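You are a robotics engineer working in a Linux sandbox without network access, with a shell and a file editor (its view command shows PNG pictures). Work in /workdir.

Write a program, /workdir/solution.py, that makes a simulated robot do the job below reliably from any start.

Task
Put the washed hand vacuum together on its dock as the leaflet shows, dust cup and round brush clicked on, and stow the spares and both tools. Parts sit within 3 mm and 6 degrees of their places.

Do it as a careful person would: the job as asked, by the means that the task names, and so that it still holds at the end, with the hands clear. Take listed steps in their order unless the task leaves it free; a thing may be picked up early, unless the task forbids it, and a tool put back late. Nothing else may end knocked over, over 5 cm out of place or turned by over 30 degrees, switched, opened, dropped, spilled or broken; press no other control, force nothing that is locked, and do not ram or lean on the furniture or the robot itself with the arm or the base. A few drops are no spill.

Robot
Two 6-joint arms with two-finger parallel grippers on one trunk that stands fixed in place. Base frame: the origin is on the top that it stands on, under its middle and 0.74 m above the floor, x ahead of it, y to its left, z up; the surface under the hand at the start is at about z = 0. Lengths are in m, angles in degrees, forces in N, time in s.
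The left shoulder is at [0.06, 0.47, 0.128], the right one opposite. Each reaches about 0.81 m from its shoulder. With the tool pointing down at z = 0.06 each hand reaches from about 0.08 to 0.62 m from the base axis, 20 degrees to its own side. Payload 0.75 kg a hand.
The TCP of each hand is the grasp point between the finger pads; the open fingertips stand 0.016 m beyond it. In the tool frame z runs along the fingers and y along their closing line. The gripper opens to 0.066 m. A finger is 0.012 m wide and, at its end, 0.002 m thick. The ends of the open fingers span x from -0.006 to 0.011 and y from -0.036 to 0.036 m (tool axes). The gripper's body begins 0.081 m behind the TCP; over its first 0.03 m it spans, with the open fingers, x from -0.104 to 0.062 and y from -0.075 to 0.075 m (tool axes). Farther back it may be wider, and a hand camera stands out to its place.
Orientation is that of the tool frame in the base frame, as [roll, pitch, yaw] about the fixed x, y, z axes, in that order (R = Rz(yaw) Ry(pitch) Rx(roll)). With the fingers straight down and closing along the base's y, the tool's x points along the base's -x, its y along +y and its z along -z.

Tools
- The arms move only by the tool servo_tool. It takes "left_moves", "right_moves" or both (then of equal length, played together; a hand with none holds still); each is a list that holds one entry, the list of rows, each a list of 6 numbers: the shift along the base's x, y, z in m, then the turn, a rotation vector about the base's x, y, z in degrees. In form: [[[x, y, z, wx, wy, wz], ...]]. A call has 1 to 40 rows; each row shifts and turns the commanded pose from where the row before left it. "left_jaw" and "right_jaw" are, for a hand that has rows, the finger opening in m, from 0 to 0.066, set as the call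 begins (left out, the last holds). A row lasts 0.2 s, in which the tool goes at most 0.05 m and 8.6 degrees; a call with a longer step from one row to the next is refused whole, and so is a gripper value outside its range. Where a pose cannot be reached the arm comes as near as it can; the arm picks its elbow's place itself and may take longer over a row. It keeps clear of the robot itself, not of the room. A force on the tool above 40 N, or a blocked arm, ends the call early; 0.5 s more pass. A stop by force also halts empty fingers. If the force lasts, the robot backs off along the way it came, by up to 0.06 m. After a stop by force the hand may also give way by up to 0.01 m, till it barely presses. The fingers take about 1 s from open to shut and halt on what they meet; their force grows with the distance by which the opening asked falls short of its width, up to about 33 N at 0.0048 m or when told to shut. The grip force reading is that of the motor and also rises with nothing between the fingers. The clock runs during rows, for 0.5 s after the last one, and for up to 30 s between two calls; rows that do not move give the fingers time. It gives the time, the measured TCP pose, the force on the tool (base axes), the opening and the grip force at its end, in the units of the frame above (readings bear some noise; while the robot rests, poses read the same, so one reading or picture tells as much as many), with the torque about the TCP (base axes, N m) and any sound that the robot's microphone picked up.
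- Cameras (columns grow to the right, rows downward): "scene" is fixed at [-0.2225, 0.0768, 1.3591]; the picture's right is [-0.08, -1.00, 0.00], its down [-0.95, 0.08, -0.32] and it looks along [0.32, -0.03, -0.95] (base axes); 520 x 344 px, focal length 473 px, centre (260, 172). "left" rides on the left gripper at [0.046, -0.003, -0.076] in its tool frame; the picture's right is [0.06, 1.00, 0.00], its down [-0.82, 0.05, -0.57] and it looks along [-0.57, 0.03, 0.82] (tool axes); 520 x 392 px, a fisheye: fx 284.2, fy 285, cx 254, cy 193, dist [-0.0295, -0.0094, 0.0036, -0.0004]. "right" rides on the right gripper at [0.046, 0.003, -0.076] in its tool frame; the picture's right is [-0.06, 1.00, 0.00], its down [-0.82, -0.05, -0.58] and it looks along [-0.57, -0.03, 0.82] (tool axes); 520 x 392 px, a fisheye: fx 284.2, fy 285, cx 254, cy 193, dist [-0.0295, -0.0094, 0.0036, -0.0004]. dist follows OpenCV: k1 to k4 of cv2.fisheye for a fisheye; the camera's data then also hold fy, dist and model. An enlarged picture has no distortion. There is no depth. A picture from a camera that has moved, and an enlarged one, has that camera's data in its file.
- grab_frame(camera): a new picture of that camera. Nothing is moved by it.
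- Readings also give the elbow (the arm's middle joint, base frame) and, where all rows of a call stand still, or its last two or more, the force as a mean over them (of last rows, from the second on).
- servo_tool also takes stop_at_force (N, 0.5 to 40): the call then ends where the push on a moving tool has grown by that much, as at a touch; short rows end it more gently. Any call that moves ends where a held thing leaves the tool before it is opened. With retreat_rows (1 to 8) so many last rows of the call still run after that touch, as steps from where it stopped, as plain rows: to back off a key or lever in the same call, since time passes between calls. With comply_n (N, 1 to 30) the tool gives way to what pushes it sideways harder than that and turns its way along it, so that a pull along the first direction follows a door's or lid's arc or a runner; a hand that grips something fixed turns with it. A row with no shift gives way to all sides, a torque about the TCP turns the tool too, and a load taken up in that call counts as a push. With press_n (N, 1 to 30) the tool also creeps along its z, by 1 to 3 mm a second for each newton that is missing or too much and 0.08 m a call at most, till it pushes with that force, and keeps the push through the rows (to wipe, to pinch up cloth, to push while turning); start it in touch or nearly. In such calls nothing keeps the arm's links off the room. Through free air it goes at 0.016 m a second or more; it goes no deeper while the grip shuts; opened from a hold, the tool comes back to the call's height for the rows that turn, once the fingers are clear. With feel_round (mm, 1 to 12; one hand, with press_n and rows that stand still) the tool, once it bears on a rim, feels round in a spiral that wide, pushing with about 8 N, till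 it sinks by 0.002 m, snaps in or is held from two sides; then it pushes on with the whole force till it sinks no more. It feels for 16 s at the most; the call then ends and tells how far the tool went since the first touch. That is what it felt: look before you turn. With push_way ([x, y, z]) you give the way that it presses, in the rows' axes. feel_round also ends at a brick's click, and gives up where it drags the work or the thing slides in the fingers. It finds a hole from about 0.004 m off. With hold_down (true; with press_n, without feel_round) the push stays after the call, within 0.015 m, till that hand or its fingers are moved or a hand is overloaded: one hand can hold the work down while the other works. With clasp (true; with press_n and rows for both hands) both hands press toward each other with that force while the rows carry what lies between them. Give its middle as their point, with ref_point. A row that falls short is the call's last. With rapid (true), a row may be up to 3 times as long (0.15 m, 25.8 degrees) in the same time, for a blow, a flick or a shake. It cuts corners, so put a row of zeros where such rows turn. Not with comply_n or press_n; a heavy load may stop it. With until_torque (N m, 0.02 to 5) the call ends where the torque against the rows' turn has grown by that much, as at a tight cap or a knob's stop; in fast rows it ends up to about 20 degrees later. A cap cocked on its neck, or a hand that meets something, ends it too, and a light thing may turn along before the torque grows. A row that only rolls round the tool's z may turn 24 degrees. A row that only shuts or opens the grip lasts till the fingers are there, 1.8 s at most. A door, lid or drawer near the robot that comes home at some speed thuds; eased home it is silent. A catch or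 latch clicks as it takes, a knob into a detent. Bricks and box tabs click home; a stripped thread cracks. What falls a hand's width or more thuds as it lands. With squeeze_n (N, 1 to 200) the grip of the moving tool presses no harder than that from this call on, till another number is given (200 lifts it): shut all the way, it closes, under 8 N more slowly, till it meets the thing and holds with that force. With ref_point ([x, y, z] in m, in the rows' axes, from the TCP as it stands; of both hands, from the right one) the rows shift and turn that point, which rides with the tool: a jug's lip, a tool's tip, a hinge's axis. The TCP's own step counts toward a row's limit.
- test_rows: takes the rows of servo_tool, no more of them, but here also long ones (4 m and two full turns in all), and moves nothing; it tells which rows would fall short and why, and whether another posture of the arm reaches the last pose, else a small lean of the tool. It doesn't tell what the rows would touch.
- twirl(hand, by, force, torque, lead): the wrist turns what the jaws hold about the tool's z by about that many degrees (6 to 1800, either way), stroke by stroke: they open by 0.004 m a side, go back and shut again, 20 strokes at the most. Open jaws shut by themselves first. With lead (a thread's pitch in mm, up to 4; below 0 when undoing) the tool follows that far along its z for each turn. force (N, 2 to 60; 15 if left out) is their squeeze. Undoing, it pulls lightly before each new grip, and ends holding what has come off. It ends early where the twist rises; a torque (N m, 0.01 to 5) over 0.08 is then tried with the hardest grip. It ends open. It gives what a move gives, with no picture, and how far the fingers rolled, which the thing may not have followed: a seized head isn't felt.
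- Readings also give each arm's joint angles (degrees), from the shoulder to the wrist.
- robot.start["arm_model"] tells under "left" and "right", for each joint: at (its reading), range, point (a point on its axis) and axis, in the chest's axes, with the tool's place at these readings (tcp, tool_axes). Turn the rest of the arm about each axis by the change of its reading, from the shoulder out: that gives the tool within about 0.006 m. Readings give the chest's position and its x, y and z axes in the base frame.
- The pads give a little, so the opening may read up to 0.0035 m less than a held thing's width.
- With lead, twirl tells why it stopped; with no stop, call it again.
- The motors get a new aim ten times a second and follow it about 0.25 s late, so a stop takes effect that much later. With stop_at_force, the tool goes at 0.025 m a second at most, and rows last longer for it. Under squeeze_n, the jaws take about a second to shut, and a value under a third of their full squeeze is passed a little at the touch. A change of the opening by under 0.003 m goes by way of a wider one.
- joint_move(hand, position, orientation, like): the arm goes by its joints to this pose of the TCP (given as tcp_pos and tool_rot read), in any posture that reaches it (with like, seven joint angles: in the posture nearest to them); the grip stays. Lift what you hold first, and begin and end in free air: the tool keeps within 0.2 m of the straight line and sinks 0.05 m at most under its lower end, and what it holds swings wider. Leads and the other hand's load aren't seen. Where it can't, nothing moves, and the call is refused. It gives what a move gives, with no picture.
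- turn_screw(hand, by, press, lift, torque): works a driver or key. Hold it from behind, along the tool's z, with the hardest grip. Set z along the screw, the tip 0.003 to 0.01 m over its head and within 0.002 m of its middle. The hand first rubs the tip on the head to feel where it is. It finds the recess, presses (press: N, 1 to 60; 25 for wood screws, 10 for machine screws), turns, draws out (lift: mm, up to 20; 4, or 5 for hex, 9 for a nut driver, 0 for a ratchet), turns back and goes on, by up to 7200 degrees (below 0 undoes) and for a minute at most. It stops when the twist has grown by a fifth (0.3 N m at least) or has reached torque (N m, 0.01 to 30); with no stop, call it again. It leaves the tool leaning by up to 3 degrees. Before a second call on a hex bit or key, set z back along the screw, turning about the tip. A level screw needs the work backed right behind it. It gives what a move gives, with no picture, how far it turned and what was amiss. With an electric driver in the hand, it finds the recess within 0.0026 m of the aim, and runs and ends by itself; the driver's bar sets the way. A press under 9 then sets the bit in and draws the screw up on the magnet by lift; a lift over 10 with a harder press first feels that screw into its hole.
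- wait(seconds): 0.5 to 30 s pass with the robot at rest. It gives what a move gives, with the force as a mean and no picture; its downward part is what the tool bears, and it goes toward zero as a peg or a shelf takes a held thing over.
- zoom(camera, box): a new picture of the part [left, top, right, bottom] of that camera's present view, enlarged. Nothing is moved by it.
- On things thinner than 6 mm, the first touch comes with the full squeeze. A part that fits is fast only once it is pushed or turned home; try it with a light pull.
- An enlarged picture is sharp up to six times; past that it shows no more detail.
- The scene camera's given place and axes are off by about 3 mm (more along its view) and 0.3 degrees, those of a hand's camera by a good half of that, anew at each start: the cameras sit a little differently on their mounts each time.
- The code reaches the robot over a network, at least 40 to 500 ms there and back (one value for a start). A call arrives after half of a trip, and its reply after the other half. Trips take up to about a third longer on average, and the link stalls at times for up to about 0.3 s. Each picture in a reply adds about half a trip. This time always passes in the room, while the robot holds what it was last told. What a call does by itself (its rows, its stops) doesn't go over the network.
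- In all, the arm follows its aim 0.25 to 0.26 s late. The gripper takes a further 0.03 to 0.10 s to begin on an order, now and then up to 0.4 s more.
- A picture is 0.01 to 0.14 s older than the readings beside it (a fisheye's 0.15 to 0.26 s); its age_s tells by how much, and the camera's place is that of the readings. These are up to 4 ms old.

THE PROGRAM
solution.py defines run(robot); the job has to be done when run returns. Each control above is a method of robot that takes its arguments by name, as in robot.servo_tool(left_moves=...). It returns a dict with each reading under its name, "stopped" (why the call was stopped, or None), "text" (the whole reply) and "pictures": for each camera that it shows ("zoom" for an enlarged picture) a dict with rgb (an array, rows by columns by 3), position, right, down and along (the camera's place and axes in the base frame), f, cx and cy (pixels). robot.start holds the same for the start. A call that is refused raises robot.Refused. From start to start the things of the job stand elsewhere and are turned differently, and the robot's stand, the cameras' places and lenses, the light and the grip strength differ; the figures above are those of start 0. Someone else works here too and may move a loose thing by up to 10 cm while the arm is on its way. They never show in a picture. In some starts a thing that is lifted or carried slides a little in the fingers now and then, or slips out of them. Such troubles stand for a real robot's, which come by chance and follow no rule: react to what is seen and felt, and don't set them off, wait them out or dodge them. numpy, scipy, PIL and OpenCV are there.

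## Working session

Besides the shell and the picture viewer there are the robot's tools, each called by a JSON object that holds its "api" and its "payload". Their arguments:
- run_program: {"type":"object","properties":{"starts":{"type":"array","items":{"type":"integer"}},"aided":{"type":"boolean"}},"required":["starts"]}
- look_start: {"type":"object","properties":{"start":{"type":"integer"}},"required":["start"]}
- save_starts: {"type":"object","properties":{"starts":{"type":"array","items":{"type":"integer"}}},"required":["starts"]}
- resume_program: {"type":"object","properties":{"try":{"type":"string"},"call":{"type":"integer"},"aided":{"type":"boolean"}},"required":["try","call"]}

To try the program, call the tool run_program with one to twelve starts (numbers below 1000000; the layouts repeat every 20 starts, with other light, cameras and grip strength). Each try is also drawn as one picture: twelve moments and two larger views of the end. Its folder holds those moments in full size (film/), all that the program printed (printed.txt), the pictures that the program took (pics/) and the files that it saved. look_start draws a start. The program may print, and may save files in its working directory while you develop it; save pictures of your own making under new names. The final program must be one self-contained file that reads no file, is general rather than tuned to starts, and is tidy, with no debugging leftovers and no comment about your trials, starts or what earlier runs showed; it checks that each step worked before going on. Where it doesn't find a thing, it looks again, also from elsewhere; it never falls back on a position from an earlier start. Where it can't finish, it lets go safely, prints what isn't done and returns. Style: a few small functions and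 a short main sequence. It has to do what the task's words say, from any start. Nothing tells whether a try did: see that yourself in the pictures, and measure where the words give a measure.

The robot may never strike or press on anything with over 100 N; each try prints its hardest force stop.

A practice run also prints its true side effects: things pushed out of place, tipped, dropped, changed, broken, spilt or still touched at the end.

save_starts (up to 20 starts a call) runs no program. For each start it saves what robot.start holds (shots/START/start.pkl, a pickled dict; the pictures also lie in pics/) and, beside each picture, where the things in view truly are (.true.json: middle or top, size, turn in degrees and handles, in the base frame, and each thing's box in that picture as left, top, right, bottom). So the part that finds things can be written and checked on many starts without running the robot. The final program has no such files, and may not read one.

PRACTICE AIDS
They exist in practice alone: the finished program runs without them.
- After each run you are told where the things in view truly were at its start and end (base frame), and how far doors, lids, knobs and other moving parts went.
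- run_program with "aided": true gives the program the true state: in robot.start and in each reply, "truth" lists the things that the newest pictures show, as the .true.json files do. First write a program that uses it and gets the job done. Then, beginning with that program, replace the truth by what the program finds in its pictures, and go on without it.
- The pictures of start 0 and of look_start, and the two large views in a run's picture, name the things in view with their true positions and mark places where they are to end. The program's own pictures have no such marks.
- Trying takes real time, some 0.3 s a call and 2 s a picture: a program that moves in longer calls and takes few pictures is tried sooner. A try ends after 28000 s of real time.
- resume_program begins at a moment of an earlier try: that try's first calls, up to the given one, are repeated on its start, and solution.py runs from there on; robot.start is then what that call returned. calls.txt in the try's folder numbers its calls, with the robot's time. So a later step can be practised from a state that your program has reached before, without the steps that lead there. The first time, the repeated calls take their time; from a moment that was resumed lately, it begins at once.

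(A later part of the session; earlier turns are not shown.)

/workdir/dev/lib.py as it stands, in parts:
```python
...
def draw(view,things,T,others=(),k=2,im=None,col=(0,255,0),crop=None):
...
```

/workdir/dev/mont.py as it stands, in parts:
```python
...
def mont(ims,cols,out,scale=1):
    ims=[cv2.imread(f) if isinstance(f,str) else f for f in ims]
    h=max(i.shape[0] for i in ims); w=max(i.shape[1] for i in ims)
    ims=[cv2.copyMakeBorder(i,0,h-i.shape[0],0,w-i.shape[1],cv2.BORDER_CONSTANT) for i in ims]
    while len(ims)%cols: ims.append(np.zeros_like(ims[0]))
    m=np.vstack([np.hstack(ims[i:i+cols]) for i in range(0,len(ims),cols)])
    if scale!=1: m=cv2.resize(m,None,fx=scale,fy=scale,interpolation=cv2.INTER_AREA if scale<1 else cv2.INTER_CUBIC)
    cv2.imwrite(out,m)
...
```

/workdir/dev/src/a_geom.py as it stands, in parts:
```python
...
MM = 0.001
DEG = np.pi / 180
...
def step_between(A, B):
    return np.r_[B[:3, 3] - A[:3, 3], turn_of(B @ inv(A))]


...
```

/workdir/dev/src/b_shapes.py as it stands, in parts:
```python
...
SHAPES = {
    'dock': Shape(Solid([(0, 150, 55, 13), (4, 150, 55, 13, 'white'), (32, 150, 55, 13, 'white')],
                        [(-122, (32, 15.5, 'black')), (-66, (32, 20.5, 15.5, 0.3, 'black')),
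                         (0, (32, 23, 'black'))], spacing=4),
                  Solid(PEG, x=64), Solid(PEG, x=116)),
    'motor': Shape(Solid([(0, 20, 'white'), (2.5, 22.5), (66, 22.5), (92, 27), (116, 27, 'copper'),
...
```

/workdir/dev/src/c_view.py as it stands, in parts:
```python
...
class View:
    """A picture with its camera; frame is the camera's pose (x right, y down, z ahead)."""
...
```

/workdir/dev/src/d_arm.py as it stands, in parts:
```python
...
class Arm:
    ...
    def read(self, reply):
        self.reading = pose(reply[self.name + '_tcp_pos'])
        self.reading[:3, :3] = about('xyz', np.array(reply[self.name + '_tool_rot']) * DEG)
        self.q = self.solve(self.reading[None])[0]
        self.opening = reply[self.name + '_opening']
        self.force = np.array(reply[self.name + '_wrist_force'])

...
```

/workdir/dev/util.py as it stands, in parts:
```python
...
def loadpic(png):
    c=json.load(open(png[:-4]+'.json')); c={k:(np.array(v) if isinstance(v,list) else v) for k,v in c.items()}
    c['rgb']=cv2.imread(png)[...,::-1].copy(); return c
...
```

```bash
cd /workdir; grep -v " way " runs/011_start7/log.txt | sed 's/  */ /g' | cut -c1-170 | head -175
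```

```text
5 t14 sight dock 0.77 726 [ 7.33 9.28 -3.92 1.4 -2.39 -1.22] [0.12 0.12 0.23 0.13 0.21 0.06]
5 t14 error [ 0.13 -5.2 4.48 -1.4 2.39 1.22]
8 t24 sight dock 0.76 766 [-4.67 7.87 1.41 2.03 0.61 -1.94] [0.1 0.12 0.23 0.12 0.2 0.05]
8 t24 error [ 5.01 -2. 0.79 -2.03 -0.61 1.94]
9 t30 ===== motor ('left', 54, 20, np.float64(2.2), np.float64(2.2))
12 t35 sight motor 0.62 235 [-4.51 -0.82 2.99 0.24 1.82 -0.32] [0.4 0.28 0.27 0.16 0.19 1.74]
14 t38 sight motor 0.64 242 [-0.11 -0.21 -0.07 -0.11 -0.02 -0.07] [0.31 0.22 0.2 0.11 0.15 1.65]
15 t41 at [-1.22 0.8 -4.15 0.15 0.24 -0.05]
16 t41 sight motor 0.61 241 [ 0.62 -0.79 -0.97 -0.02 -0.07 1.09] [0.21 0.16 0.1 0.08 0.1 1.56]
19 t45 at [ 1.04 -0.12 -1.47 0.11 -0.1 -0.06] motor xyz [477, 181, 67] yaw -154.0 tilt 0 foot 0
20 t47 closed 53.70 30.50 [ 0.94 -0.32 -0.57 -0.03 -0.13 -0.19]
22 t49 inhand 0.57 236 [-0.39 0.29 0.76 -0.1 0.2 0.24]
22 t49 lifted 53.70 [474.69 180.94 98.87] 1.10 motor xyz [475, 181, 99] yaw -154.0 tilt 1 foot 32
24 t53 sight dock 0.95 65 [ 3.14 1.27 -1.31 0.04 -0.29 -0.8 ] [0.48 0.77 0.98 0.5 0.73 0.27]
24 t53 inhand 0.51 231 [ 3.77 1.1 -1.62 -0.02 -0.54 -0.35]
24 t53 over [ 1.33 -2.78 44.05 -0.32 -0.02 0.02] [346.31 17.59 118.55] 0.30 motor xyz [344, 16, 119] yaw 178.0 tilt 1 foot 52
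26 t56 sight dock 0.90 76 [-0.04 0.14 -0.28 0.05 0.06 -0.04] [0.42 0.57 0.73 0.45 0.74 0.19]
26 t56 inhand 0.51 233 [-2.48 -1.06 0.7 -0.03 0.09 -0.03]
26 t56 over [-1.95 -2.66 34.14 -0.32 0.07 0.02] [343.13 17.71 108.64] 0.30 motor xyz [343, 18, 108] yaw 178.0 tilt 1 foot 41
28 t58 sight dock 0.91 66 [-0.16 -0.17 -0.04 0.03 -0.05 0.01] [0.4 0.87 0.7 0.44 0.75 0.19]
28 t58 inhand 0.55 233 [-0.73 -0.03 0.17 0.06 0.19 0.14]
28 t58 over [ 0.67 1.25 26.06 -0.08 0.09 -0.34] [345.78 21.34 100.56] 0.10 motor xyz [346, 21, 100] yaw 178.0 tilt 1 foot 33
30 t61 down 23 [-0.82 0.22 20.86 0.1 0.19 -0.34] [ 4.3 -6.6 -0.5] motor xyz [345, 20, 95] yaw 178.0 tilt 1 foot 28
31 t62 down 19 [-0.36 0.15 17.46 -0.03 0.01 -0.3 ] [ 4.4 -6.9 -1.5] motor xyz [345, 20, 92] yaw 178.0 tilt 0 foot 25
32 t64 down 15 [-0.46 0.76 12.86 -0.12 -0.04 -0.3 ] [ 2.3 -1.7 0.5] motor xyz [345, 20, 86] yaw 178.0 tilt 0 foot 20
33 t66 down 11 [-0.73 -0.21 11.76 -0.25 -0. -0.33] [-1.8 3.2 -1.6] motor xyz [345, 20, 86] yaw 178.0 tilt 0 foot 19
34 t67 down 7 [-0.83 0.65 5.96 -0.08 0.09 -0.34] [ 0.9 0.8 -0.6] motor xyz [345, 20, 80] yaw 178.0 tilt 0 foot 13
35 t69 down 3 [-0.83 0.64 2.06 0.01 0.14 -0.24] [ 2. -1.6 -0.3] motor xyz [345, 20, 76] yaw 178.0 tilt 0 foot 9
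36 t70 down -1 [ 0.73 -1.67 0.96 -0.47 -0.22 -0.19] [ 2.9 -3.2 10.9] motor xyz [346, 19, 75] yaw 178.0 tilt 1 foot 8
37 t72 down -5 [ 1.8 -3.32 0.96 -0.78 -0.5 -0.24] [ 3. -3.2 12.4] motor xyz [346, 18, 75] yaw 178.0 tilt 1 foot 8
38 t72 in motor xyz [346, 18, 75] yaw 178.0 tilt 1 foot 8
42 t79 end [345. 20. 74.5] 0.00 motor xyz [345, 19, 75] yaw 178.0 tilt 0 foot 8
42 t79 ===== disc ('left', 25, 10, np.float64(2.2), np.float64(3.7))
45 t84 sight disc 0.79 104 [-3.09 -0.2 2.26 -0.96 -0.99 -0.05] [0.37 0.31 0.87 1.05 1.07 1.48]
47 t87 sight disc 0.73 104 [ 0.58 -0.75 -0.6 -0.41 -0.46 -0.13] [0.33 0.26 0.68 0.9 0.89 1.57]
48 t90 at [-2.99 2.76 -0.13 0.31 0.04 -0.3 ]
49 t90 sight disc 0.62 106 [ 1.82 -1.58 -0.34 0.12 0.46 -0.08] [0.27 0.23 0.37 0.69 0.64 1.67]
52 t95 at [-0.57 0.57 -0.03 0.13 0.27 -0.41] disc xyz [384, 269, 6] yaw -24.0 tilt 0 foot 0
53 t96 closed 23.10 29.80 [ 2.23 -5.63 -0.23 -0.83 -0.33 0.84]
55 t98 inhand 0.59 90 [ 0.23 -3.73 0.45 -0.74 -0.24 0.03]
55 t98 lifted 23.10 [385.78 268.45 43.6 ] 0.30 disc xyz [386, 269, 44] yaw -26.0 tilt 0 foot 38
57 t102 sight motor 0.64 283 [-0.08 4.61 0.76 1.56 1.2 0.62] [0.18 0.23 0.3 0.09 0.08 0.12]
57 t102 inhand 0.57 90 [ 3.29 0.79 0.1 1.02 0.92 -0. ]
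57 t102 over [ 4.8 -3.25 37.99 -0.35 -0.63 -0.4 ] [349.73 16.79 162.99] 0.70 disc xyz [346, 16, 164] yaw -48.0 tilt 1 foot 158
59 t104 sight motor 0.64 256 [ 0.2 -0.12 -0.23 -0.13 -0.04 -0.11] [0.16 0.24 0.27 0.1 0.08 0.11]
59 t104 inhand 0.57 90 [-3.3 -0.26 -0.6 -0.66 -0.54 0. ]
59 t104 over [ 0.88 -3.16 27.51 -0.79 -0.84 0.16] [345.8 16.93 152.51] 1.20 disc xyz [346, 16, 154] yaw -48.0 tilt 1 foot 147
61 t106 sight motor 0.66 239 [-0.31 -0.24 0.15 -0.09 -0.05 -0.08] [0.13 0.23 0.25 0.11 0.07 0.1 ]
61 t106 inhand 0.59 90 [-0.62 -0.34 0.79 -0.18 -0.08 -0. ]
61 t106 over [ 2.63 0.64 21.65 0.28 -0.09 0.18] [347.62 20.61 146.65] 0.30 disc xyz [348, 20, 147] yaw -48.0 tilt 3 foot 140
63 t110 down 21 [ 2.72 -0.8 21.41 -0.16 -0.34 0.09] [ 6.1 -10.3 5.6] disc xyz [348, 19, 147] yaw -48.0 tilt 2 foot 140
64 t112 down 17 [ 2.78 -1.11 21.38 -0.51 -0.53 0.11] [ 6.7 -8. 7.3] disc xyz [348, 19, 147] yaw -48.0 tilt 2 foot 140
65 t114 down 13 [ 3.84 -1.87 21.23 -1.02 -1.05 0.17] [ 4.3 -6.4 16.9] disc xyz [349, 18, 147] yaw -47.0 tilt 1 foot 140
66 t117 down 9 [ 4.79 -1.98 21.28 -1.67 -1.53 0.21] [ 4.6 -4.9 22.5] disc xyz [350, 18, 147] yaw -47.0 tilt 1 foot 141
67 t120 down 5 [ 4.23 -1.3 20.97 -1.71 -1.66 0.23] [ 3.1 -5.1 25.3] disc xyz [349, 19, 147] yaw -47.0 tilt 1 foot 140
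68 t124 down 1 [ 6.22 -2.39 21.02 -2.37 -2.15 -0.22] [ 4.3 -2.3 26.9] disc xyz [351, 18, 147] yaw -48.0 tilt 1 foot 140
69 t128 down -3 [ 5.62 -1.83 21.12 -2.45 -2.19 0.08] [ 2.8 -1.6 27.4] disc xyz [351, 18, 147] yaw -48.0 tilt 1 foot 140
70 t132 down -7 [ 6.89 -3.25 20.89 -2.82 -2.74 0.17] [-0.9 4.2 26.8] disc xyz [352, 17, 147] yaw -48.0 tilt 2 foot 140
71 t132 in disc xyz [352, 17, 147] yaw -48.0 tilt 2 foot 140
75 t139 end [345. 20. 125.] 0.00 disc xyz [345, 19, 123] yaw -36.0 tilt 0 foot 117
75 t139 ===== filter ('left', 30, 20, np.float64(2.2), np.float64(2.2))
78 t145 sight filter 0.60 138 [ 3.09 0.2 -2.56 0.06 -1.15 0.07] [0.3 0.36 0.61 0.37 0.37 1.46]
80 t147 sight filter 0.56 141 [ 0.51 -0.32 0.42 -0.55 -0.23 -0.02] [0.22 0.28 0.38 0.3 0.29 1.53]
81 t150 at [-2.59 3.72 -7.05 0.39 -0.13 -0.09]
82 t150 sight filter 0.64 142 [-0.01 0.54 0.61 -0.57 0.29 -0.13] [0.15 0.18 0.17 0.21 0.2 1.59]
85 t154 at [ 0.78 0.32 -1.13 0.15 -0.19 0.2 ] filter xyz [264, 256, 28] yaw -69.0 tilt 0 foot 0 | filter xyz [173, -37, 28] yaw 155.0 tilt 0 foot 0
86 t156 closed 26.40 29.60 [ 0.18 -0.78 0.77 -0.3 -0.15 -0.05]
88 t158 inhand 0.66 116 [-0.28 0.49 -0.8 3.41 1.89 0.5 ]
88 t158 lifted 26.40 [172.83 -35.43 63.62] 4.60 filter xyz [264, 256, 28] yaw -69.0 tilt 0 foot 0 | filter xyz [172, -34, 65] yaw 155.0 tilt 1 foot 37
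90 t162 sight motor 0.68 281 [-5.06 2.47 0.84 1.47 1.07 0.25] [0.38 0.36 0.52 0.1 0.17 0.17]
90 t162 inhand 0.66 116 [-2.02 -0.65 1.53 -1.28 -0.75 0.07]
90 t162 over [-2.96 -3.43 29.77 -2.9 -1.46 -0.45] [341.34 17.97 188.23] 3.20 filter xyz [264, 256, 28] yaw -69.0 tilt 0 foot 0 | filter xyz [343, 19, 189] yaw 163.0 tilt 
92 t165 sight motor 0.69 289 [ 0.01 -0.27 -0.19 -0.12 0.02 -0.08] [0.27 0.31 0.43 0.09 0.12 0.13]
92 t165 inhand 0.71 115 [ 2.03 1.08 -1.79 1.14 0.88 0.07]
92 t165 over [ 0.72 0.66 15.14 1.32 1.36 0.44] [346.37 20.03 173.62] 1.90 filter xyz [264, 256, 28] yaw -69.0 tilt 0 foot 0 | filter xyz [346, 20, 176] yaw 163.0 tilt 1 f
94 t167 sight motor 0.69 282 [-0.43 -0.07 -0.34 -0.05 0.02 -0.03] [0.28 0.31 0.42 0.09 0.13 0.13]
94 t167 inhand 0.72 116 [-1.02 0.01 -0.26 0.31 -0.13 0.06]
94 t167 over [-0.7 -1.65 12.06 0.47 0.03 0.07] [344.32 18.13 170.56] 0.50 filter xyz [264, 256, 28] yaw -69.0 tilt 0 foot 0 | filter xyz [344, 19, 173] yaw 163.0 tilt 2 f
96 t170 down 9 [-0.9 1.16 7.56 0.47 0.24 -0.01] [ 6.3 -9.9 2.4] filter xyz [264, 256, 28] yaw -69.0 tilt 0 foot 0 | filter xyz [344, 22, 168] yaw 163.0 tilt 2 foot 140
97 t172 down 5 [-0.81 1.28 5.37 0.29 0.15 -0.01] [ 4.3 -8.5 0.9] filter xyz [264, 256, 28] yaw -69.0 tilt 0 foot 0 | filter xyz [344, 22, 166] yaw 163.0 tilt 2 foot 138
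98 t174 down 1 [-1.05 2.06 -1.83 0.17 0.39 -0.03] [ 2.4 -4.6 2.1] filter xyz [264, 256, 28] yaw -69.0 tilt 0 foot 0 | filter xyz [344, 23, 158] yaw 163.0 tilt 2 foot 130
99 t175 down -3 [-1.94 0.05 -2.12 -0.06 0.18 0.02] [ 1.6 -0.5 1.8] filter xyz [264, 256, 28] yaw -69.0 tilt 0 foot 0 | filter xyz [343, 21, 158] yaw 163.0 tilt 3 foot 130
100 t177 down -7 [-0.07 -1.47 -3.59 -0.59 -0.31 0.02] [ 2.2 -4.9 13.1] filter xyz [264, 256, 28] yaw -69.0 tilt 0 foot 0 | filter xyz [344, 20, 157] yaw 163.0 tilt 3 foot
101 t177 in filter xyz [264, 256, 28] yaw -69.0 tilt 0 foot 0 | filter xyz [344, 20, 157] yaw 163.0 tilt 3 foot 128
105 t183 end [345. 20. 158.5] 0.00 filter xyz [264, 256, 28] yaw -69.0 tilt 0 foot 0 | filter xyz [346, 18, 156] yaw 163.0 tilt 0 foot 129
105 t183 ===== guard ('left', 39, 20, np.float64(2.4), np.float64(2.2))
108 t190 sight guard 0.69 132 [ 1.11 2.22 2.36 -1.89 -0.16 0.03] [0.21 0.33 0.41 0.33 0.3 1.5 ]
110 t192 sight guard 0.66 124 [-0.5 -0.55 -0.6 -0.37 0.17 0.16] [0.18 0.29 0.33 0.28 0.25 1.57]
111 t195 at [-1.51 4.59 -1.83 0.51 0.2 -0.06]
112 t195 sight guard 0.72 118 [-0.79 -1.6 -1.21 0.23 0.22 0.26] [0.13 0.21 0.16 0.21 0.19 1.67]
115 t200 at [ 0.04 0.18 0.66 -0.1 0.2 0.11] guard xyz [164, 89, 26] yaw 160.0 tilt 0 foot 0
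116 t201 closed 35.20 29.70 [ 1.14 -0.62 0.96 -0.43 -0.05 0.02]
118 t203 inhand 0.80 95 [ 1.79 -2.46 1.64 -0.72 -0.05 0.39]
118 t203 lifted 35.20 [163.77 87.47 67.74] 0.70 guard xyz [163, 87, 68] yaw 154.0 tilt 1 foot 41
120 t207 sight filter 0.67 346 [ 1.99 -0.75 -2.04 1.76 -0.13 -0.53] [0.17 0.23 0.65 0.09 0.13 0.19]
120 t207 inhand 0.72 96 [ 1.34 -2.34 -2.63 2.13 0.07 -0.11]
120 t207 over [ 2.02 -4.93 58.43 0.91 0.04 0.77] [347.04 14.66 225.43] 0.90 guard xyz [347, 16, 225] yaw -174.0 tilt 1 foot 198
122 t210 sight filter 0.57 354 [-0.33 0.26 -0.4 -0.13 0.06 -0.04] [0.16 0.22 0.61 0.11 0.13 0.16]
122 t210 inhand 0.69 96 [-2.03 2.89 1.16 -1.69 0.08 0.04]
122 t210 over [-0.04 -1.58 44.95 -0.44 0.48 0.23] [345.18 18.63 211.95] 0.70 guard xyz [347, 17, 210] yaw -174.0 tilt 1 foot 183
124 t212 sight filter 0.61 291 [ 0.24 -0.22 0.84 0.09 0.03 0.07] [0.17 0.21 0.62 0.12 0.13 0.16]
124 t212 inhand 0.70 95 [ 0.72 -0.88 1.83 0.15 0.08 0.06]
124 t212 over [-1.21 -0.6 49.64 0.15 -0.05 -0.21] [343.76 19.34 216.64] 0.20 guard xyz [345, 18, 214] yaw -174.0 tilt 1 foot 187
126 t216 down 44 [-0.79 1.15 40.63 0.2 0.3 0.08] [ 3.3 -6.3 0.7] guard xyz [345, 20, 204] yaw -174.0 tilt 1 foot 178
127 t217 down 40 [-0.33 1.82 36.83 0.42 0.09 -0.12] [ 6.7 -9.8 4.1] guard xyz [346, 20, 200] yaw -174.0 tilt 1 foot 174
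128 t219 down 36 [-1.36 1.02 32.73 0.28 0.13 -0.05] [ 6. -9.3 2.3] guard xyz [345, 19, 197] yaw -174.0 tilt 1 foot 170
129 t220 down 32 [-1.17 1.88 25.93 0.37 0.39 -0.13] [ 4.7 -7.6 2.3] guard xyz [345, 20, 189] yaw -174.0 tilt 1 foot 163
130 t221 down 28 [-1.89 0.75 25.34 0.33 0.05 -0.02] [-2.1 4.6 -2.8] guard xyz [345, 19, 189] yaw -174.0 tilt 1 foot 163
131 t223 down 24 [-1.77 1.59 17.53 0.37 0.39 -0.03] [ 3.3 -4.8 3.3] guard xyz [345, 20, 181] yaw -174.0 tilt 2 foot 155
132 t224 down 20 [-0.08 0.57 18.14 0.11 0.03 -0.05] [-2.8 5. -2.9] guard xyz [346, 19, 182] yaw -174.0 tilt 1 foot 155
133 t226 down 16 [-1.17 2.43 9.02 0.55 0.27 0.04] [ 3.6 -5.5 2.7] guard xyz [345, 21, 173] yaw -174.0 tilt 2 foot 146
134 t227 down 12 [-0.52 0.85 9.24 0.2 0.08 0.05] [-0.9 0.4 -0.5] guard xyz [346, 19, 173] yaw -174.0 tilt 1 foot 146
135 t229 down 8 [-0.96 1.75 4.13 0.33 0.26 0.01] [ 2.6 -3.3 2. ] guard xyz [345, 20, 168] yaw -174.0 tilt 1 foot 141
136 t230 down 4 [-0.15 1.49 3.94 0.24 0. 0.08] [0.6 0.7 1.5] guard xyz [346, 20, 168] yaw -174.0 tilt 1 foot 141
137 t232 down 0 [ 0.55 0.5 3.47 -0.24 -0.36 0.13] [ 5. -6.6 12.4] guard xyz [347, 19, 167] yaw -174.0 tilt 1 foot 141
138 t234 down -4 [ 0.28 1.03 3.4 -0.82 -0.78 -0.01] [ 1.1 -0.5 9.1] guard xyz [346, 20, 167] yaw -174.0 tilt 0 foot 141
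139 t237 down -8 [ 0.97 -0.63 3.23 -1.26 -1.02 -0. ] [ 1.4 -2.4 11.6] guard xyz [347, 19, 167] yaw -174.0 tilt 0 foot 141
140 t237 in guard xyz [347, 19, 167] yaw -174.0 tilt 0 foot 141
144 t242 end [345. 20. 167.] 0.00 guard xyz [347, 19, 167] yaw -174.0 tilt 0 foot 141
144 t242 ===== cup ('left', 22, 30, np.float64(2.4), np.float64(2.2))
147 t248 sight cup 0.45 164 [-10.54 -1.1 2.14 0.71 2.17 -0.26] [0.44 0.39 0.6 0.28 0.26 1.56]
149 t250 sight cup 0.43 203 [-0.09 0.02 -0.26 -0.19 0.07 -0.23] [0.35 0.26 0.38 0.19 0.22 1.56]
150 t254 at [-3.81 -0.07 0.04 0.15 0.17 -0.2 ]
151 t254 sight cup 0.42 241 [-1.58 0.07 -0.5 0.14 0.31 -0.02] [0.23 0.15 0.18 0.14 0.22 1.57]
154 t258 at [-0.8 -0.07 -1.78 0.16 0.12 -0.18] cup xyz [535, 331, 53] yaw 59.0 tilt 0 foot 0
155 t260 closed 21.60 30.10 [-0.6 -0.17 -0.78 0.01 0.21 -0.18]
157 t262 inhand 0.43 218 [ 0.6 -0.24 0.77 0.04 -0.05 -0.08]
157 t262 lifted 21.60 [535.18 330.97 90.57] 0.10 cup xyz [535, 331, 91] yaw 59.0 tilt 0 foot 38
159 t267 sight guard 0.65 212 [13.12 0.79 0.36 -0.21 -2.29 1.01] [0.64 0.79 1.52 0.1 0.31 0.42]
159 t267 inhand 0.16 209 [ 1.1 0.05 0.24 -0.4 2.33 0.04]
159 t267 over [-8.32 -7.05 76.26 0.55 2.24 -0.85] [338.73 12.44 261.72] 2.30 cup xyz [341, 10, 263] yaw 28.0 tilt 2 foot 209
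161 t270 sight guard 0.62 218 [ 0.17 -0.11 -0.34 0.07 0.02 -0.04] [0.45 0.74 1.23 0.09 0.3 0.39]
161 t270 inhand 0.51 221 [ 0.24 -0.18 -0.93 0.08 0.09 0. ]
161 t270 over [ 1.06 1.42 67.58 0.34 -0.22 -0.4 ] [345.85 21.11 253.07] 0.40 cup xyz [348, 18, 254] yaw 29.0 tilt 1 foot 201
163 t273 sight guard 0.60 218 [-0.31 0.33 0.31 -0.03 -0.03 0. ] [0.4 0.65 1.05 0.08 0.26 0.34]
163 t273 inhand 0.52 214 [-0.61 0.15 0.74 -0.02 -0.05 0.07]
163 t273 over [-0.37 0.85 63.3 0.31 -0.16 -0.18] [344.49 20.56 248.8 ] 0.30 cup xyz [347, 18, 250] yaw 29.0 tilt 1 foot 197
165 t276 down 59 [ 0.04 1.41 58.2 0.23 0.01 0.12] [ 7.5 -11.7 5.5] cup xyz [348, 18, 245] yaw 29.0 tilt 1 foot 192
166 t278 down 55 [ 0.07 2.17 55.29 0.49 -0.07 -0.29] [ 6.2 -10.6 5.6] cup xyz [348, 19, 241] yaw 29.0 tilt 1 foot 189
167 t279 down 51 [ 0.24 1.94 51. 0.31 -0.16 -0.28] [ 5.7 -10.3 4.6] cup xyz [348, 19, 237] yaw 29.0 tilt 1 foot 184
168 t281 down 47 [-1.11 2.07 47.5 0.27 -0.08 -0.23] [ 6.7 -9.9 4.5] cup xyz [347, 19, 234] yaw 29.0 tilt 1 foot 181
169 t283 down 43 [-1.44 1.54 43.7 0.14 0.16 -0.18] [ 1.6 -4.4 3. ] cup xyz [347, 19, 230] yaw 29.0 tilt 1 foot 177
170 t284 down 39 [-0.92 0.9 36.6 0.23 0.2 -0.19] [ 2.1 -2.3 2.8] cup xyz [347, 18, 223] yaw 29.0 tilt 1 foot 170
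171 t286 down 35 [-0.98 2.8 31.18 0.67 0.23 -0.2 ] [ 7.4 -9. 4.9] cup xyz [347, 19, 218] yaw 29.0 tilt 1 foot 165
172 t287 down 31 [-1.31 3.28 31.49 0.49 0.14 -0.09] [ 6.8 -10.1 4. ] cup xyz [347, 20, 218] yaw 29.0 tilt 1 foot 165
173 t289 down 27 [-1.84 2.77 22.69 0.54 0.27 -0.04] [ 5.3 -7.7 4.4] cup xyz [346, 19, 209] yaw 29.0 tilt 1 foot 156
174 t290 down 23 [-0.25 1. 20.6 0.23 0. -0.08] [ 3.9 -5.1 3.6] cup xyz [348, 18, 207] yaw 29.0 tilt 1 foot 154
175 t292 down 19 [-1.56 3.43 11.38 0.84 0.33 -0.1 ] [ 4.4 -8.4 2.9] cup xyz [347, 20, 198] yaw 29.0 tilt 0 foot 145
176 t294 down 15 [ 0.73 2.23 14.61 0.14 -0.05 -0.18] [ 2.6 -3.5 -1.4] cup xyz [349, 19, 201] yaw 29.0 tilt 1 foot 148
177 t295 down 11 [-2.43 3.85 6.08 0.8 0.21 -0.05] [ 1.2 -3.1 2.6] cup xyz [346, 20, 192] yaw 29.0 tilt 0 foot 139
178 t297 down 7 [-1.23 2.64 6.29 0.58 -0.01 -0.09] [-1.8 2.9 -2.2] cup xyz [347, 19, 193] yaw 29.0 tilt 1 foot 140
179 t298 down 3 [-2.07 3.66 0.58 0.76 0.28 -0.2 ] [ 1.7 -4.7 5.3] cup xyz [346, 20, 187] yaw 29.0 tilt 0 foot 134
180 t300 SOUND heard snap
180 t300 down -1 [-0.77 1.14 -0.59 0.14 -0.04 -0.08] [ 4. -6.9 11.6] cup xyz [347, 19, 186] yaw 29.0 tilt 0 foot 133
181 t301 down -5 [-0.28 -0.25 -0.65 -0.57 -0.42 -0.06] [ 3.8 -6.6 13.3] cup xyz [347, 19, 186] yaw 29.0 tilt 0 foot 133
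182 t301 in cup xyz [347, 19, 186] yaw 29.0 tilt 0 foot 133
186 t307 end [345. 20. 185.5] 0.00 cup xyz [346, 19, 186] yaw 29.0 tilt 0 foot 133
186 t307 ===== brush ('right', 43, 40, np.float64(3.4), np.float64(2.2))
190 t319 sight brush 0.76 119 [ 2.75 -4.73 -4.14 0.36 -0.64 -0.37] [0.42 0.81 0.37 0.93 0.5 1.81]
192 t321 sight brush 0.76 127 [ 0.1 -0.29 0.47 -0.73 -0.38 -0.22] [0.25 0.41 0.24 0.49 0.32 1.79]
193 t324 at [ 0.15 -0.65 -3.71 -0.55 0.47 0.23]
194 t324 sight brush 0.74 138 [ 0.45 -0.73 0.22 -0.69 -0.43 -0.45] [0.17 0.25 0.12 0.29 0.22 1.74]
196 t327 at [ 0.97 -0.04 0.51 -0.29 0.02 0.04] brush xyz [399, -270, 28] yaw -89.0 tilt 0 foot 0
197 t329 closed 42.90 30.00 [ 1.37 -0.24 0.51 -0.25 -0.05 0.21]
199 t331 inhand 0.73 135 [ 0.79 0.25 0.24 -0.17 -0.24 -0.27]
199 t331 lifted 42.90 [ 398.71 -270.34 64.36] 0.80 brush xyz [399, -271, 65] yaw -89.0 tilt 1 foot 36
201 t340 sight cup 0.49 103 [-4.82 9.05 4.39 1.66 2.14 2.62] [0.79 0.87 1.14 0.12 0.43 0.67]
201 t340 inhand 0.20 132 [-0.21 1.58 1.24 -1.32 -0.45 0.01]
201 t340 over [ 2.7 -3.32 28.93 -2.57 -0.23 -2.72] [347.62 17.94 274.9 ] 2.60 brush xyz [348, 18, 273] yaw 28.0 tilt 3 foot 244
203 t342 sight cup 0.43 91 [ 0.09 0.35 1.11 -0.28 0.07 -0.1 ] [0.72 0.72 0.93 0.15 0.37 0.59]
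203 t342 inhand 0.71 132 [-0.76 0.47 0.78 -0.26 -0.19 -0.04]
203 t342 over [ 4.54 3.44 21.81 -0.28 0.3 0.12] [349.69 23.58 267.81] 0.40 brush xyz [351, 24, 266] yaw 31.0 tilt 1 foot 237
205 t344 sight cup 0.43 92 [-1. -0.86 -1.12 0.44 -0.05 -0.37] [0.65 0.7 0.87 0.15 0.39 0.56]
205 t344 inhand 0.71 132 [-1.16 -2.29 -2.32 0.69 -0.17 -0.04]
205 t344 over [ 1.77 -1.08 20.92 0.13 0.07 0.46] [346.8 18.85 266.92] 0.10 brush xyz [348, 20, 266] yaw 31.0 tilt 1 foot 238
```

View /workdir/runs/011_start7/film.png

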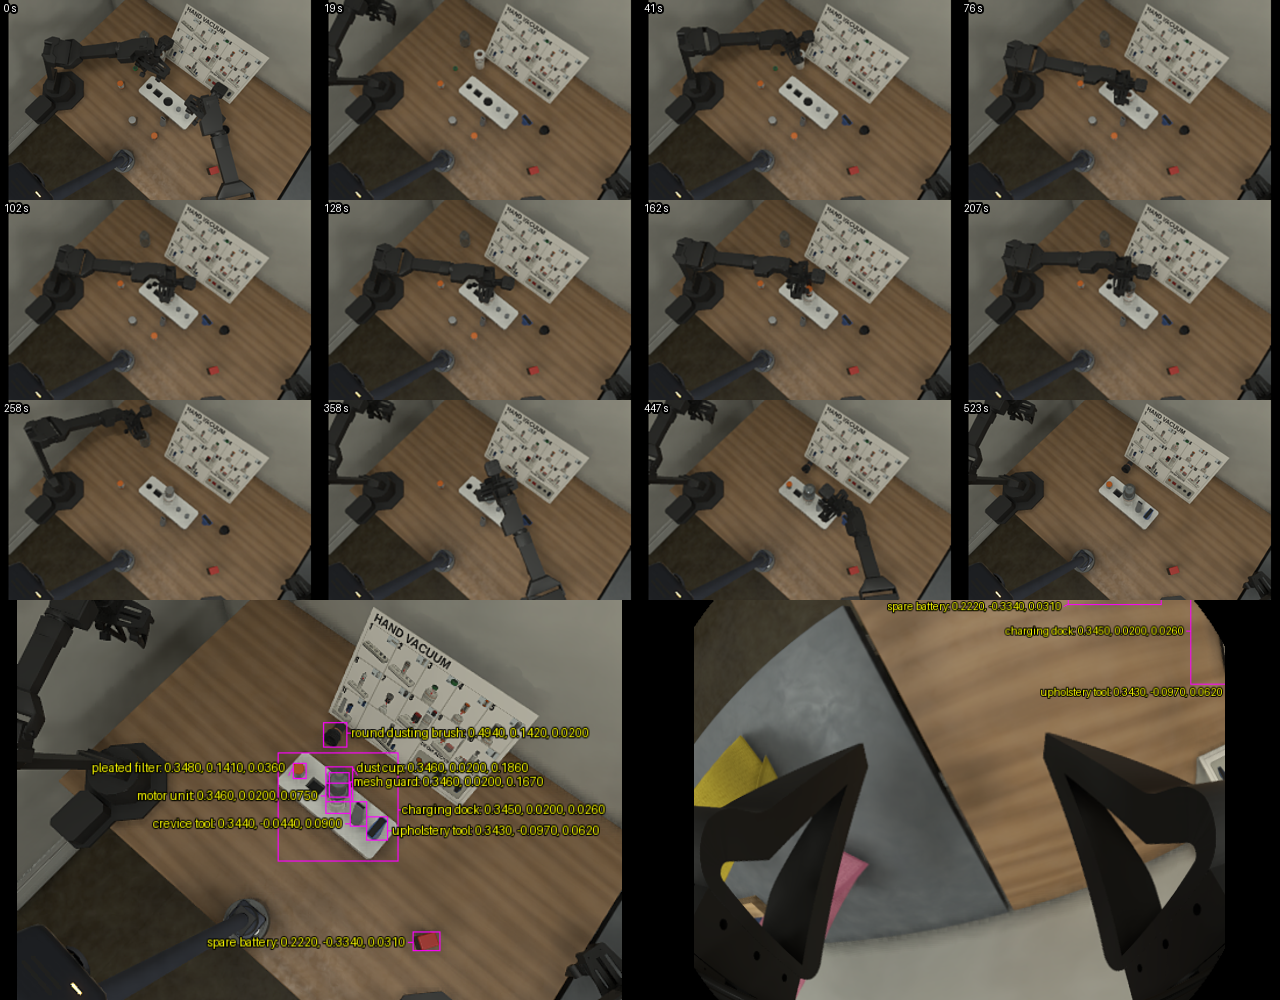

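```bash
cd /workdir/dev; cat >> lib.py <<'E'
def shp(n): return SHAPES[n] if n in SHAPES else globals()[n]
def unn(L): return [(shp(n),T) for n,T in L]
def rundir(r):
    g=sorted(glob.glob(f'/workdir/runs/{r}' if 'start' in r else '/workdir/runs/%03d_start%s'%(int(r.split(':')[0]),r.split(':')[1]))); return g[-1]
def loadrun(r):
    d=rundir(r); o=pickle.load(open(d+'/out.pkl','rb'))
    for f in o['fits']: f['png']=f"{d}/pics/{f['tag']}.png"
    return o
def fview(f):
    v=View(loadpic(f['png'])); v.frame=f['frame']; v.blockers=unn(f['blockers'])
    if f.get('balls') is not None: v.mask(*f['balls'])
    return v
def dd(A,B): return step_between(A,B)/[MM,MM,MM,DEG,DEG,DEG]
E
cat > show.py <<'E'
from lib import *
# show.py run cols scale call call ...
o=loadrun(sys.argv[1]); ims=[]
for n in sys.argv[4:]:
    im=None
    for i,f in enumerate([f for f in o['fits'] if int(f['tag'][:f['tag'].index('_')])==int(n)]):
        im=draw(fview(f),unn(f['things']),f['T'],unn(f['others']),im=im,col=[(0,255,0),(255,0,255),(0,255,255),(255,255,0)][i%4])
        cv2.putText(im,'%s %s %.2f'%(n,f['things'][0][0],f['score']),(200,30+30*i),0,1,(0,0,255),2)
    if im is None:
        im=cv2.resize(cv2.imread(glob.glob(rundir(sys.argv[1])+'/pics/%03d_*.png'%int(n))[0]),None,fx=2,fy=2); cv2.putText(im,n,(200,30),0,1,(0,0,255),2)
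    ims.append(im)
mont(ims,int(sys.argv[2]),'/tmp/m.png',float(sys.argv[3]))
E
grep -v " way " ../runs/011_start7/log.txt | sed 's/  */ /g' | grep -E "=====|closed|inhand| in | end|SOUND" | cut -c1-150 | tail -31; python show.py 11:7 3 0.5 16 28 49 61 82 94 112 124 151 163 194 205
```

```text
199 t331 inhand 0.73 135 [ 0.79 0.25 0.24 -0.17 -0.24 -0.27]
201 t340 inhand 0.20 132 [-0.21 1.58 1.24 -1.32 -0.45 0.01]
203 t342 inhand 0.71 132 [-0.76 0.47 0.78 -0.26 -0.19 -0.04]
205 t344 inhand 0.71 132 [-1.16 -2.29 -2.32 0.69 -0.17 -0.04]
214 t361 in brush xyz [341, 14, 253] yaw 18.0 tilt 41 foot 212
216 t364 SOUND heard thud
218 t367 end [345. 20. 246.] 0.00 brush xyz [494, 142, 20] yaw -78.0 tilt 79 foot -14
218 t367 ===== filter ('left', 30, 10, np.float64(2.2), np.float64(2.2))
230 t389 closed 26.40 29.70 [-1. 0.64 -0.92 0.19 0.15 0.05]
232 t391 inhand 0.65 105 [ 0.13 -0.35 -0.36 -0.12 -0.13 0.11]
234 t394 inhand 0.65 105 [0.89 0.72 0.12 0.58 0.03 0.05]
236 t397 inhand 0.54 106 [-0.72 -0.56 -0.82 -0.01 -0.96 0.01]
238 t399 inhand 0.57 105 [0.89 0.37 0.89 0.15 0.11 0.01]
248 t412 in filter xyz [349, 141, 35] yaw -63.0 tilt 1 foot 8 | filter xyz [346, 20, 156] yaw 165.0 tilt 0 foot 129
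252 t418 end [347.13 141.98 35.5 ] 0.00 filter xyz [348, 141, 36] yaw -63.0 tilt 0 foot 8 | filter xyz [346, 20, 156] yaw 165.0 tilt 0 foot 129
252 t418 ===== crevice ('right', 10, 40, np.float64(4.1), np.float64(3.0))
261 t437 closed 10.10 30.30 [-0.87 1.46 0.66 0.16 -0.04 0.11]
263 t439 inhand 0.43 200 [ 0.48 0.38 0.9 1.08 -1.16 0.07]
265 t442 inhand 0.33 190 [-1.69 0.01 -0.57 -0.09 0.19 -0.03]
267 t445 inhand 0.34 193 [ 1.03 0.49 0.94 -0.21 0.17 0.01]
269 t447 inhand 0.34 191 [-0.28 -0.02 -1.32 0.06 0.02 -0.04]
278 t460 in crevice xyz [345, -43, 90] yaw 89.0 tilt 2 foot 32
282 t466 end [343.88 -43.99 89.5 ] 0.00 crevice xyz [344, -44, 90] yaw 89.0 tilt 0 foot 32
282 t466 ===== upholstery ('right', 56, 20, np.float64(2.6), np.float64(2.4))
293 t485 closed 54.80 30.20 [ 2.03 -0.28 1.39 -0.07 -0.3 -0.17]
295 t487 inhand 0.55 221 [-0.37 0.44 0.65 0.19 0.29 0.08]
297 t492 inhand 0.56 235 [-1.18 1.48 4.6 0.26 0.72 0.27]
299 t495 inhand 0.48 230 [ 0.64 -1.79 -1.37 1.85 0.07 0.09]
301 t498 inhand 0.42 222 [-0.02 0.01 -0.61 0.88 -1.56 -0.58]
310 t511 in upholstery xyz [344, -95, 63] yaw 89.0 tilt 3 foot 32
314 t517 end [342.98 -95.98 62. ] 0.00 upholstery xyz [343, -97, 62] yaw 89.0 tilt 0 foot 32Traceback (most recent call last):
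  File "/workdir/dev/show.py", line 7, in <module>
    im=draw(fview(f),unn(f['things']),f['T'],unn(f['others']),im=im,col=[(0,255,0),(255,0,255),(0,255,255),(255,255,0)][i%4])
            ~~~~~^^^
  File "/workdir/dev/lib.py", line 38, in fview
    v=View(loadpic(f['png'])); v.frame=f['frame']; v.blockers=unn(f['blockers'])
           ~~~~~~~^^^^^^^^^^
  File "/workdir/dev/util.py", line 6, in loadpic
    c=json.load(open(png[:-4]+'.json')); c={k:(np.array(v) if isinstance(v,list) else v) for k,v in c.items()}
                ~~~~^^^^^^^^^^^^^^^^^^
FileNotFoundError: [Errno 2] No such file or directory: '/workdir/runs/011_start7/pics/016_left.json'
```

View /tmp/m.png

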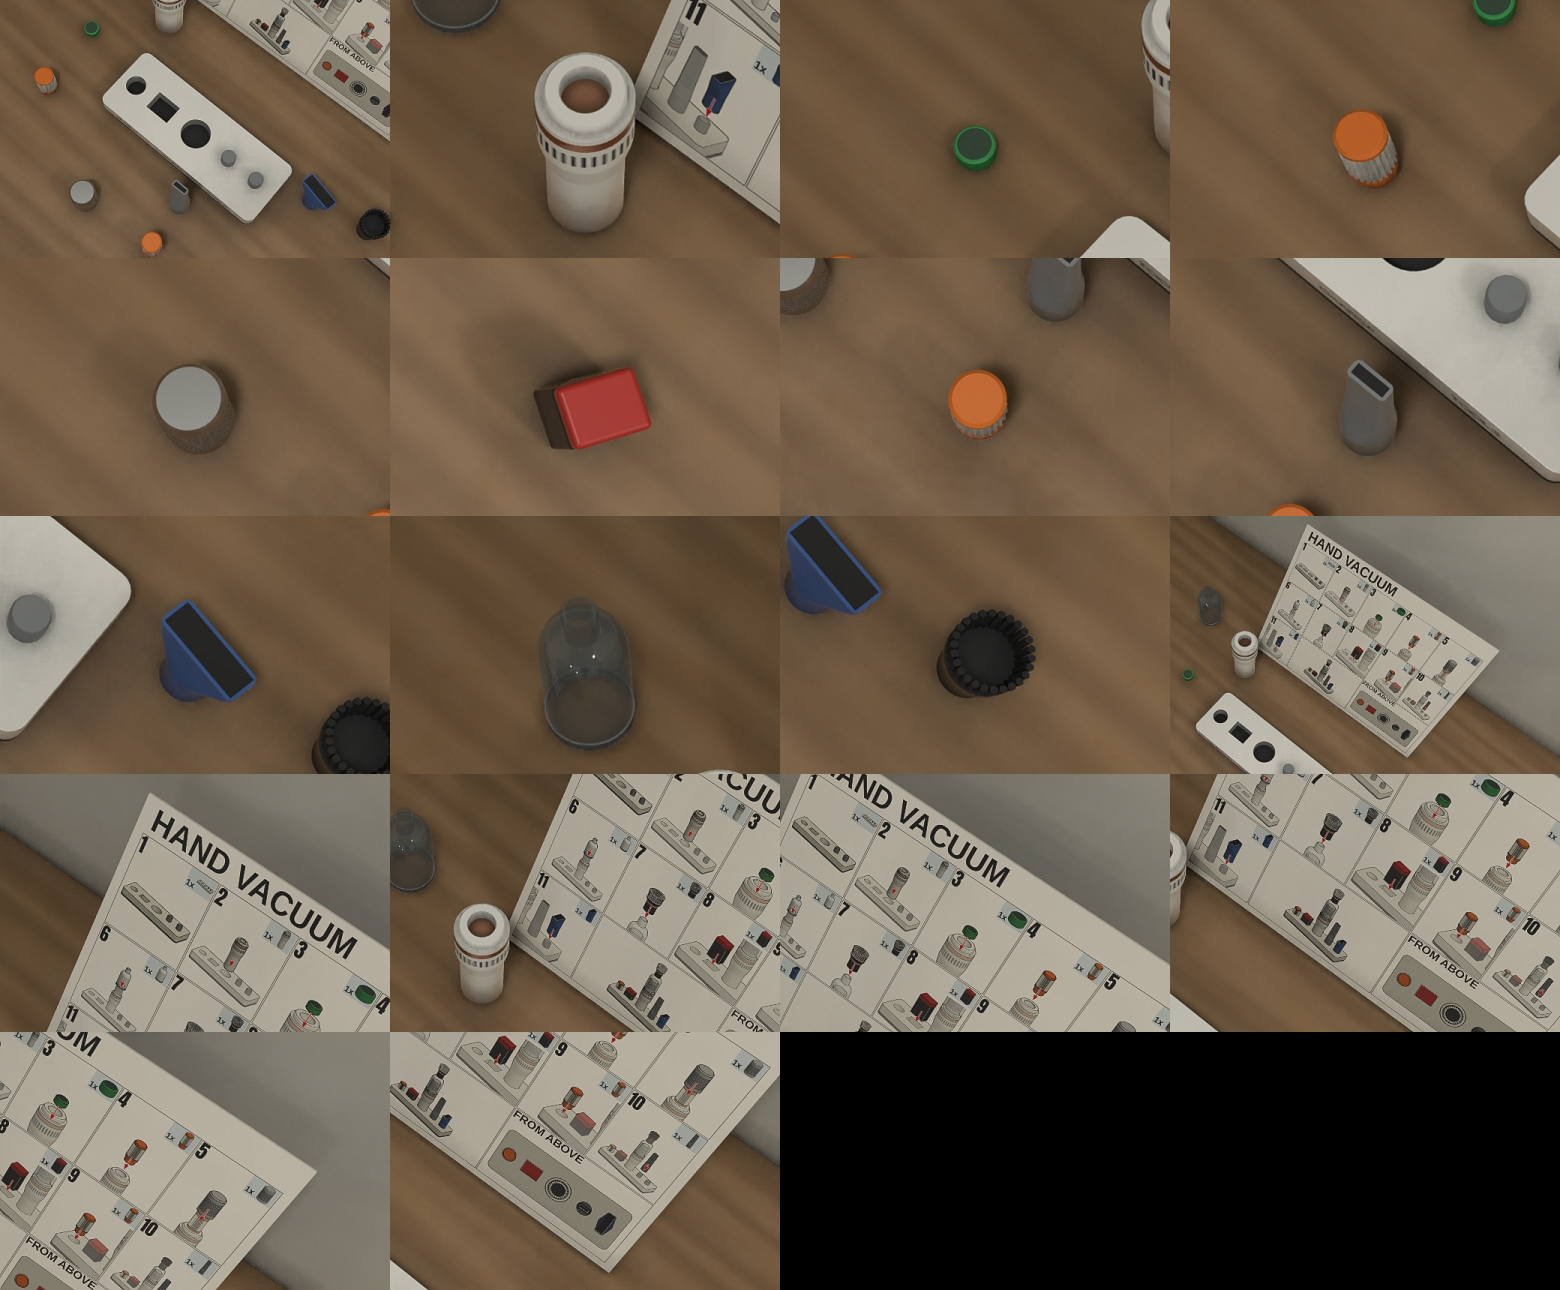

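```bash
cd /workdir; rm /tmp/m.png; ls runs/011_start7/pics/*.png | xargs -n1 basename | tr '\n' ' '; du -sh runs/011_start7; ls -la runs/011_start7; df -h /workdir | tail -1; head -5 runs/011_start7/calls.txt | cut -c1-200
```

```text
000_left.png 000_right.png 000_scene.png 004_scene.png 006_left.png 011_right.png 018_left.png 020_left.png 023_left.png 030_left.png 033_left.png 035_left.png 038_left.png 050_left.png 055_left.png 059_left.png 061_left.png 064_left.png 071_left.png 074_left.png 076_left.png 078_left.png 092_left.png 097_left.png 101_left.png 103_left.png 105_left.png 112_left.png 115_left.png 117_left.png 119_left.png 127_left.png 132_left.png 135_left.png 137_left.png 140_left.png 146_left.png 149_left.png 151_left.png 153_left.png 171_left.png 175_left.png 179_left.png 181_left.png 183_left.png 190_left.png 192_left.png 194_left.png 197_left.png 217_left.png 222_left.png 226_right.png 229_right.png 231_right.png 236_right.png 239_right.png 241_right.png 243_right.png 253_right.png 257_right.png 262_left.png 264_left.png 266_left.png 272_left.png 274_left.png 276_left.png 279_left.png 289_left.png 293_left.png 298_right.png 300_right.png 302_right.png 305_right.png 307_right.png 309_right.png 312_right.png 321_right.png 325_right.png 329_right.png 331_right.png 333_right.png 339_right.png 341_right.png 343_right.png 345_right.png 355_right.png 359_right.png 361_scene.png 31M	runs/011_start7
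total 2676
drwxr-xr-x  4 agent agent    4096 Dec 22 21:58 .
drwxr-xr-x 18 agent agent    4096 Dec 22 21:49 ..
-rw-r--r--  1 agent agent    7102 Jan  1  1970 calls.txt
drwxr-xr-x  2 agent agent    4096 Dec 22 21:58 film
-rw-r--r--  1 agent agent 1386301 Jan  1  1970 film.png
-rw-r--r--  1 agent agent   28395 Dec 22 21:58 log.txt
-rw-r--r--  1 agent agent 1245301 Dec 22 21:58 out.pkl
drwxr-xr-x  2 agent agent    4096 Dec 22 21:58 pics
-rw-r--r--  1 agent agent      34 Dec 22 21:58 printed.txt
-rw-r--r--  1 agent agent   40108 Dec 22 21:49 solution.py
/dev/vda        252G  1.7G   80G   2% /
1 4.4 s servo_tool
2 8.6 s servo_tool
3 9.0 s grab_frame
4 13.9 s servo_tool
5 14.3 s grab_frame
```

```bash
cd /workdir/dev; python - <<'E'
s=open('lib.py').read()
s=s.replace("""    for f in o['fits']: f['png']=f"{d}/pics/{f['tag']}.png"
""","""    files=sorted([f for f in glob.glob(d+'/pics/*.png') if '/000_' not in f],key=lambda f:int(os.path.basename(f).split('_')[0]))
    o['png']=dict(zip([c[0] for c in o['calls'] if c[1] in('zoom','grab_frame')],files))
    for f in o['fits']: f['n']=int(f['tag'].split('_')[0]); f['png']=o['png'].get(f['n']) or f"{d}/pics/{f['tag']}.png"
""")
open('lib.py','w').write(s)
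s=open('show.py').read()
s=s.replace("glob.glob(rundir(sys.argv[1])+'/pics/%03d_*.png'%int(n))[0]","o['png'][int(n)]")
open('show.py','w').write(s)
E
python show.py 11:7 3 0.5 16 28 49 61 82 94 112 124 151 163 194 205 && echo ok
```

```text
ok
```

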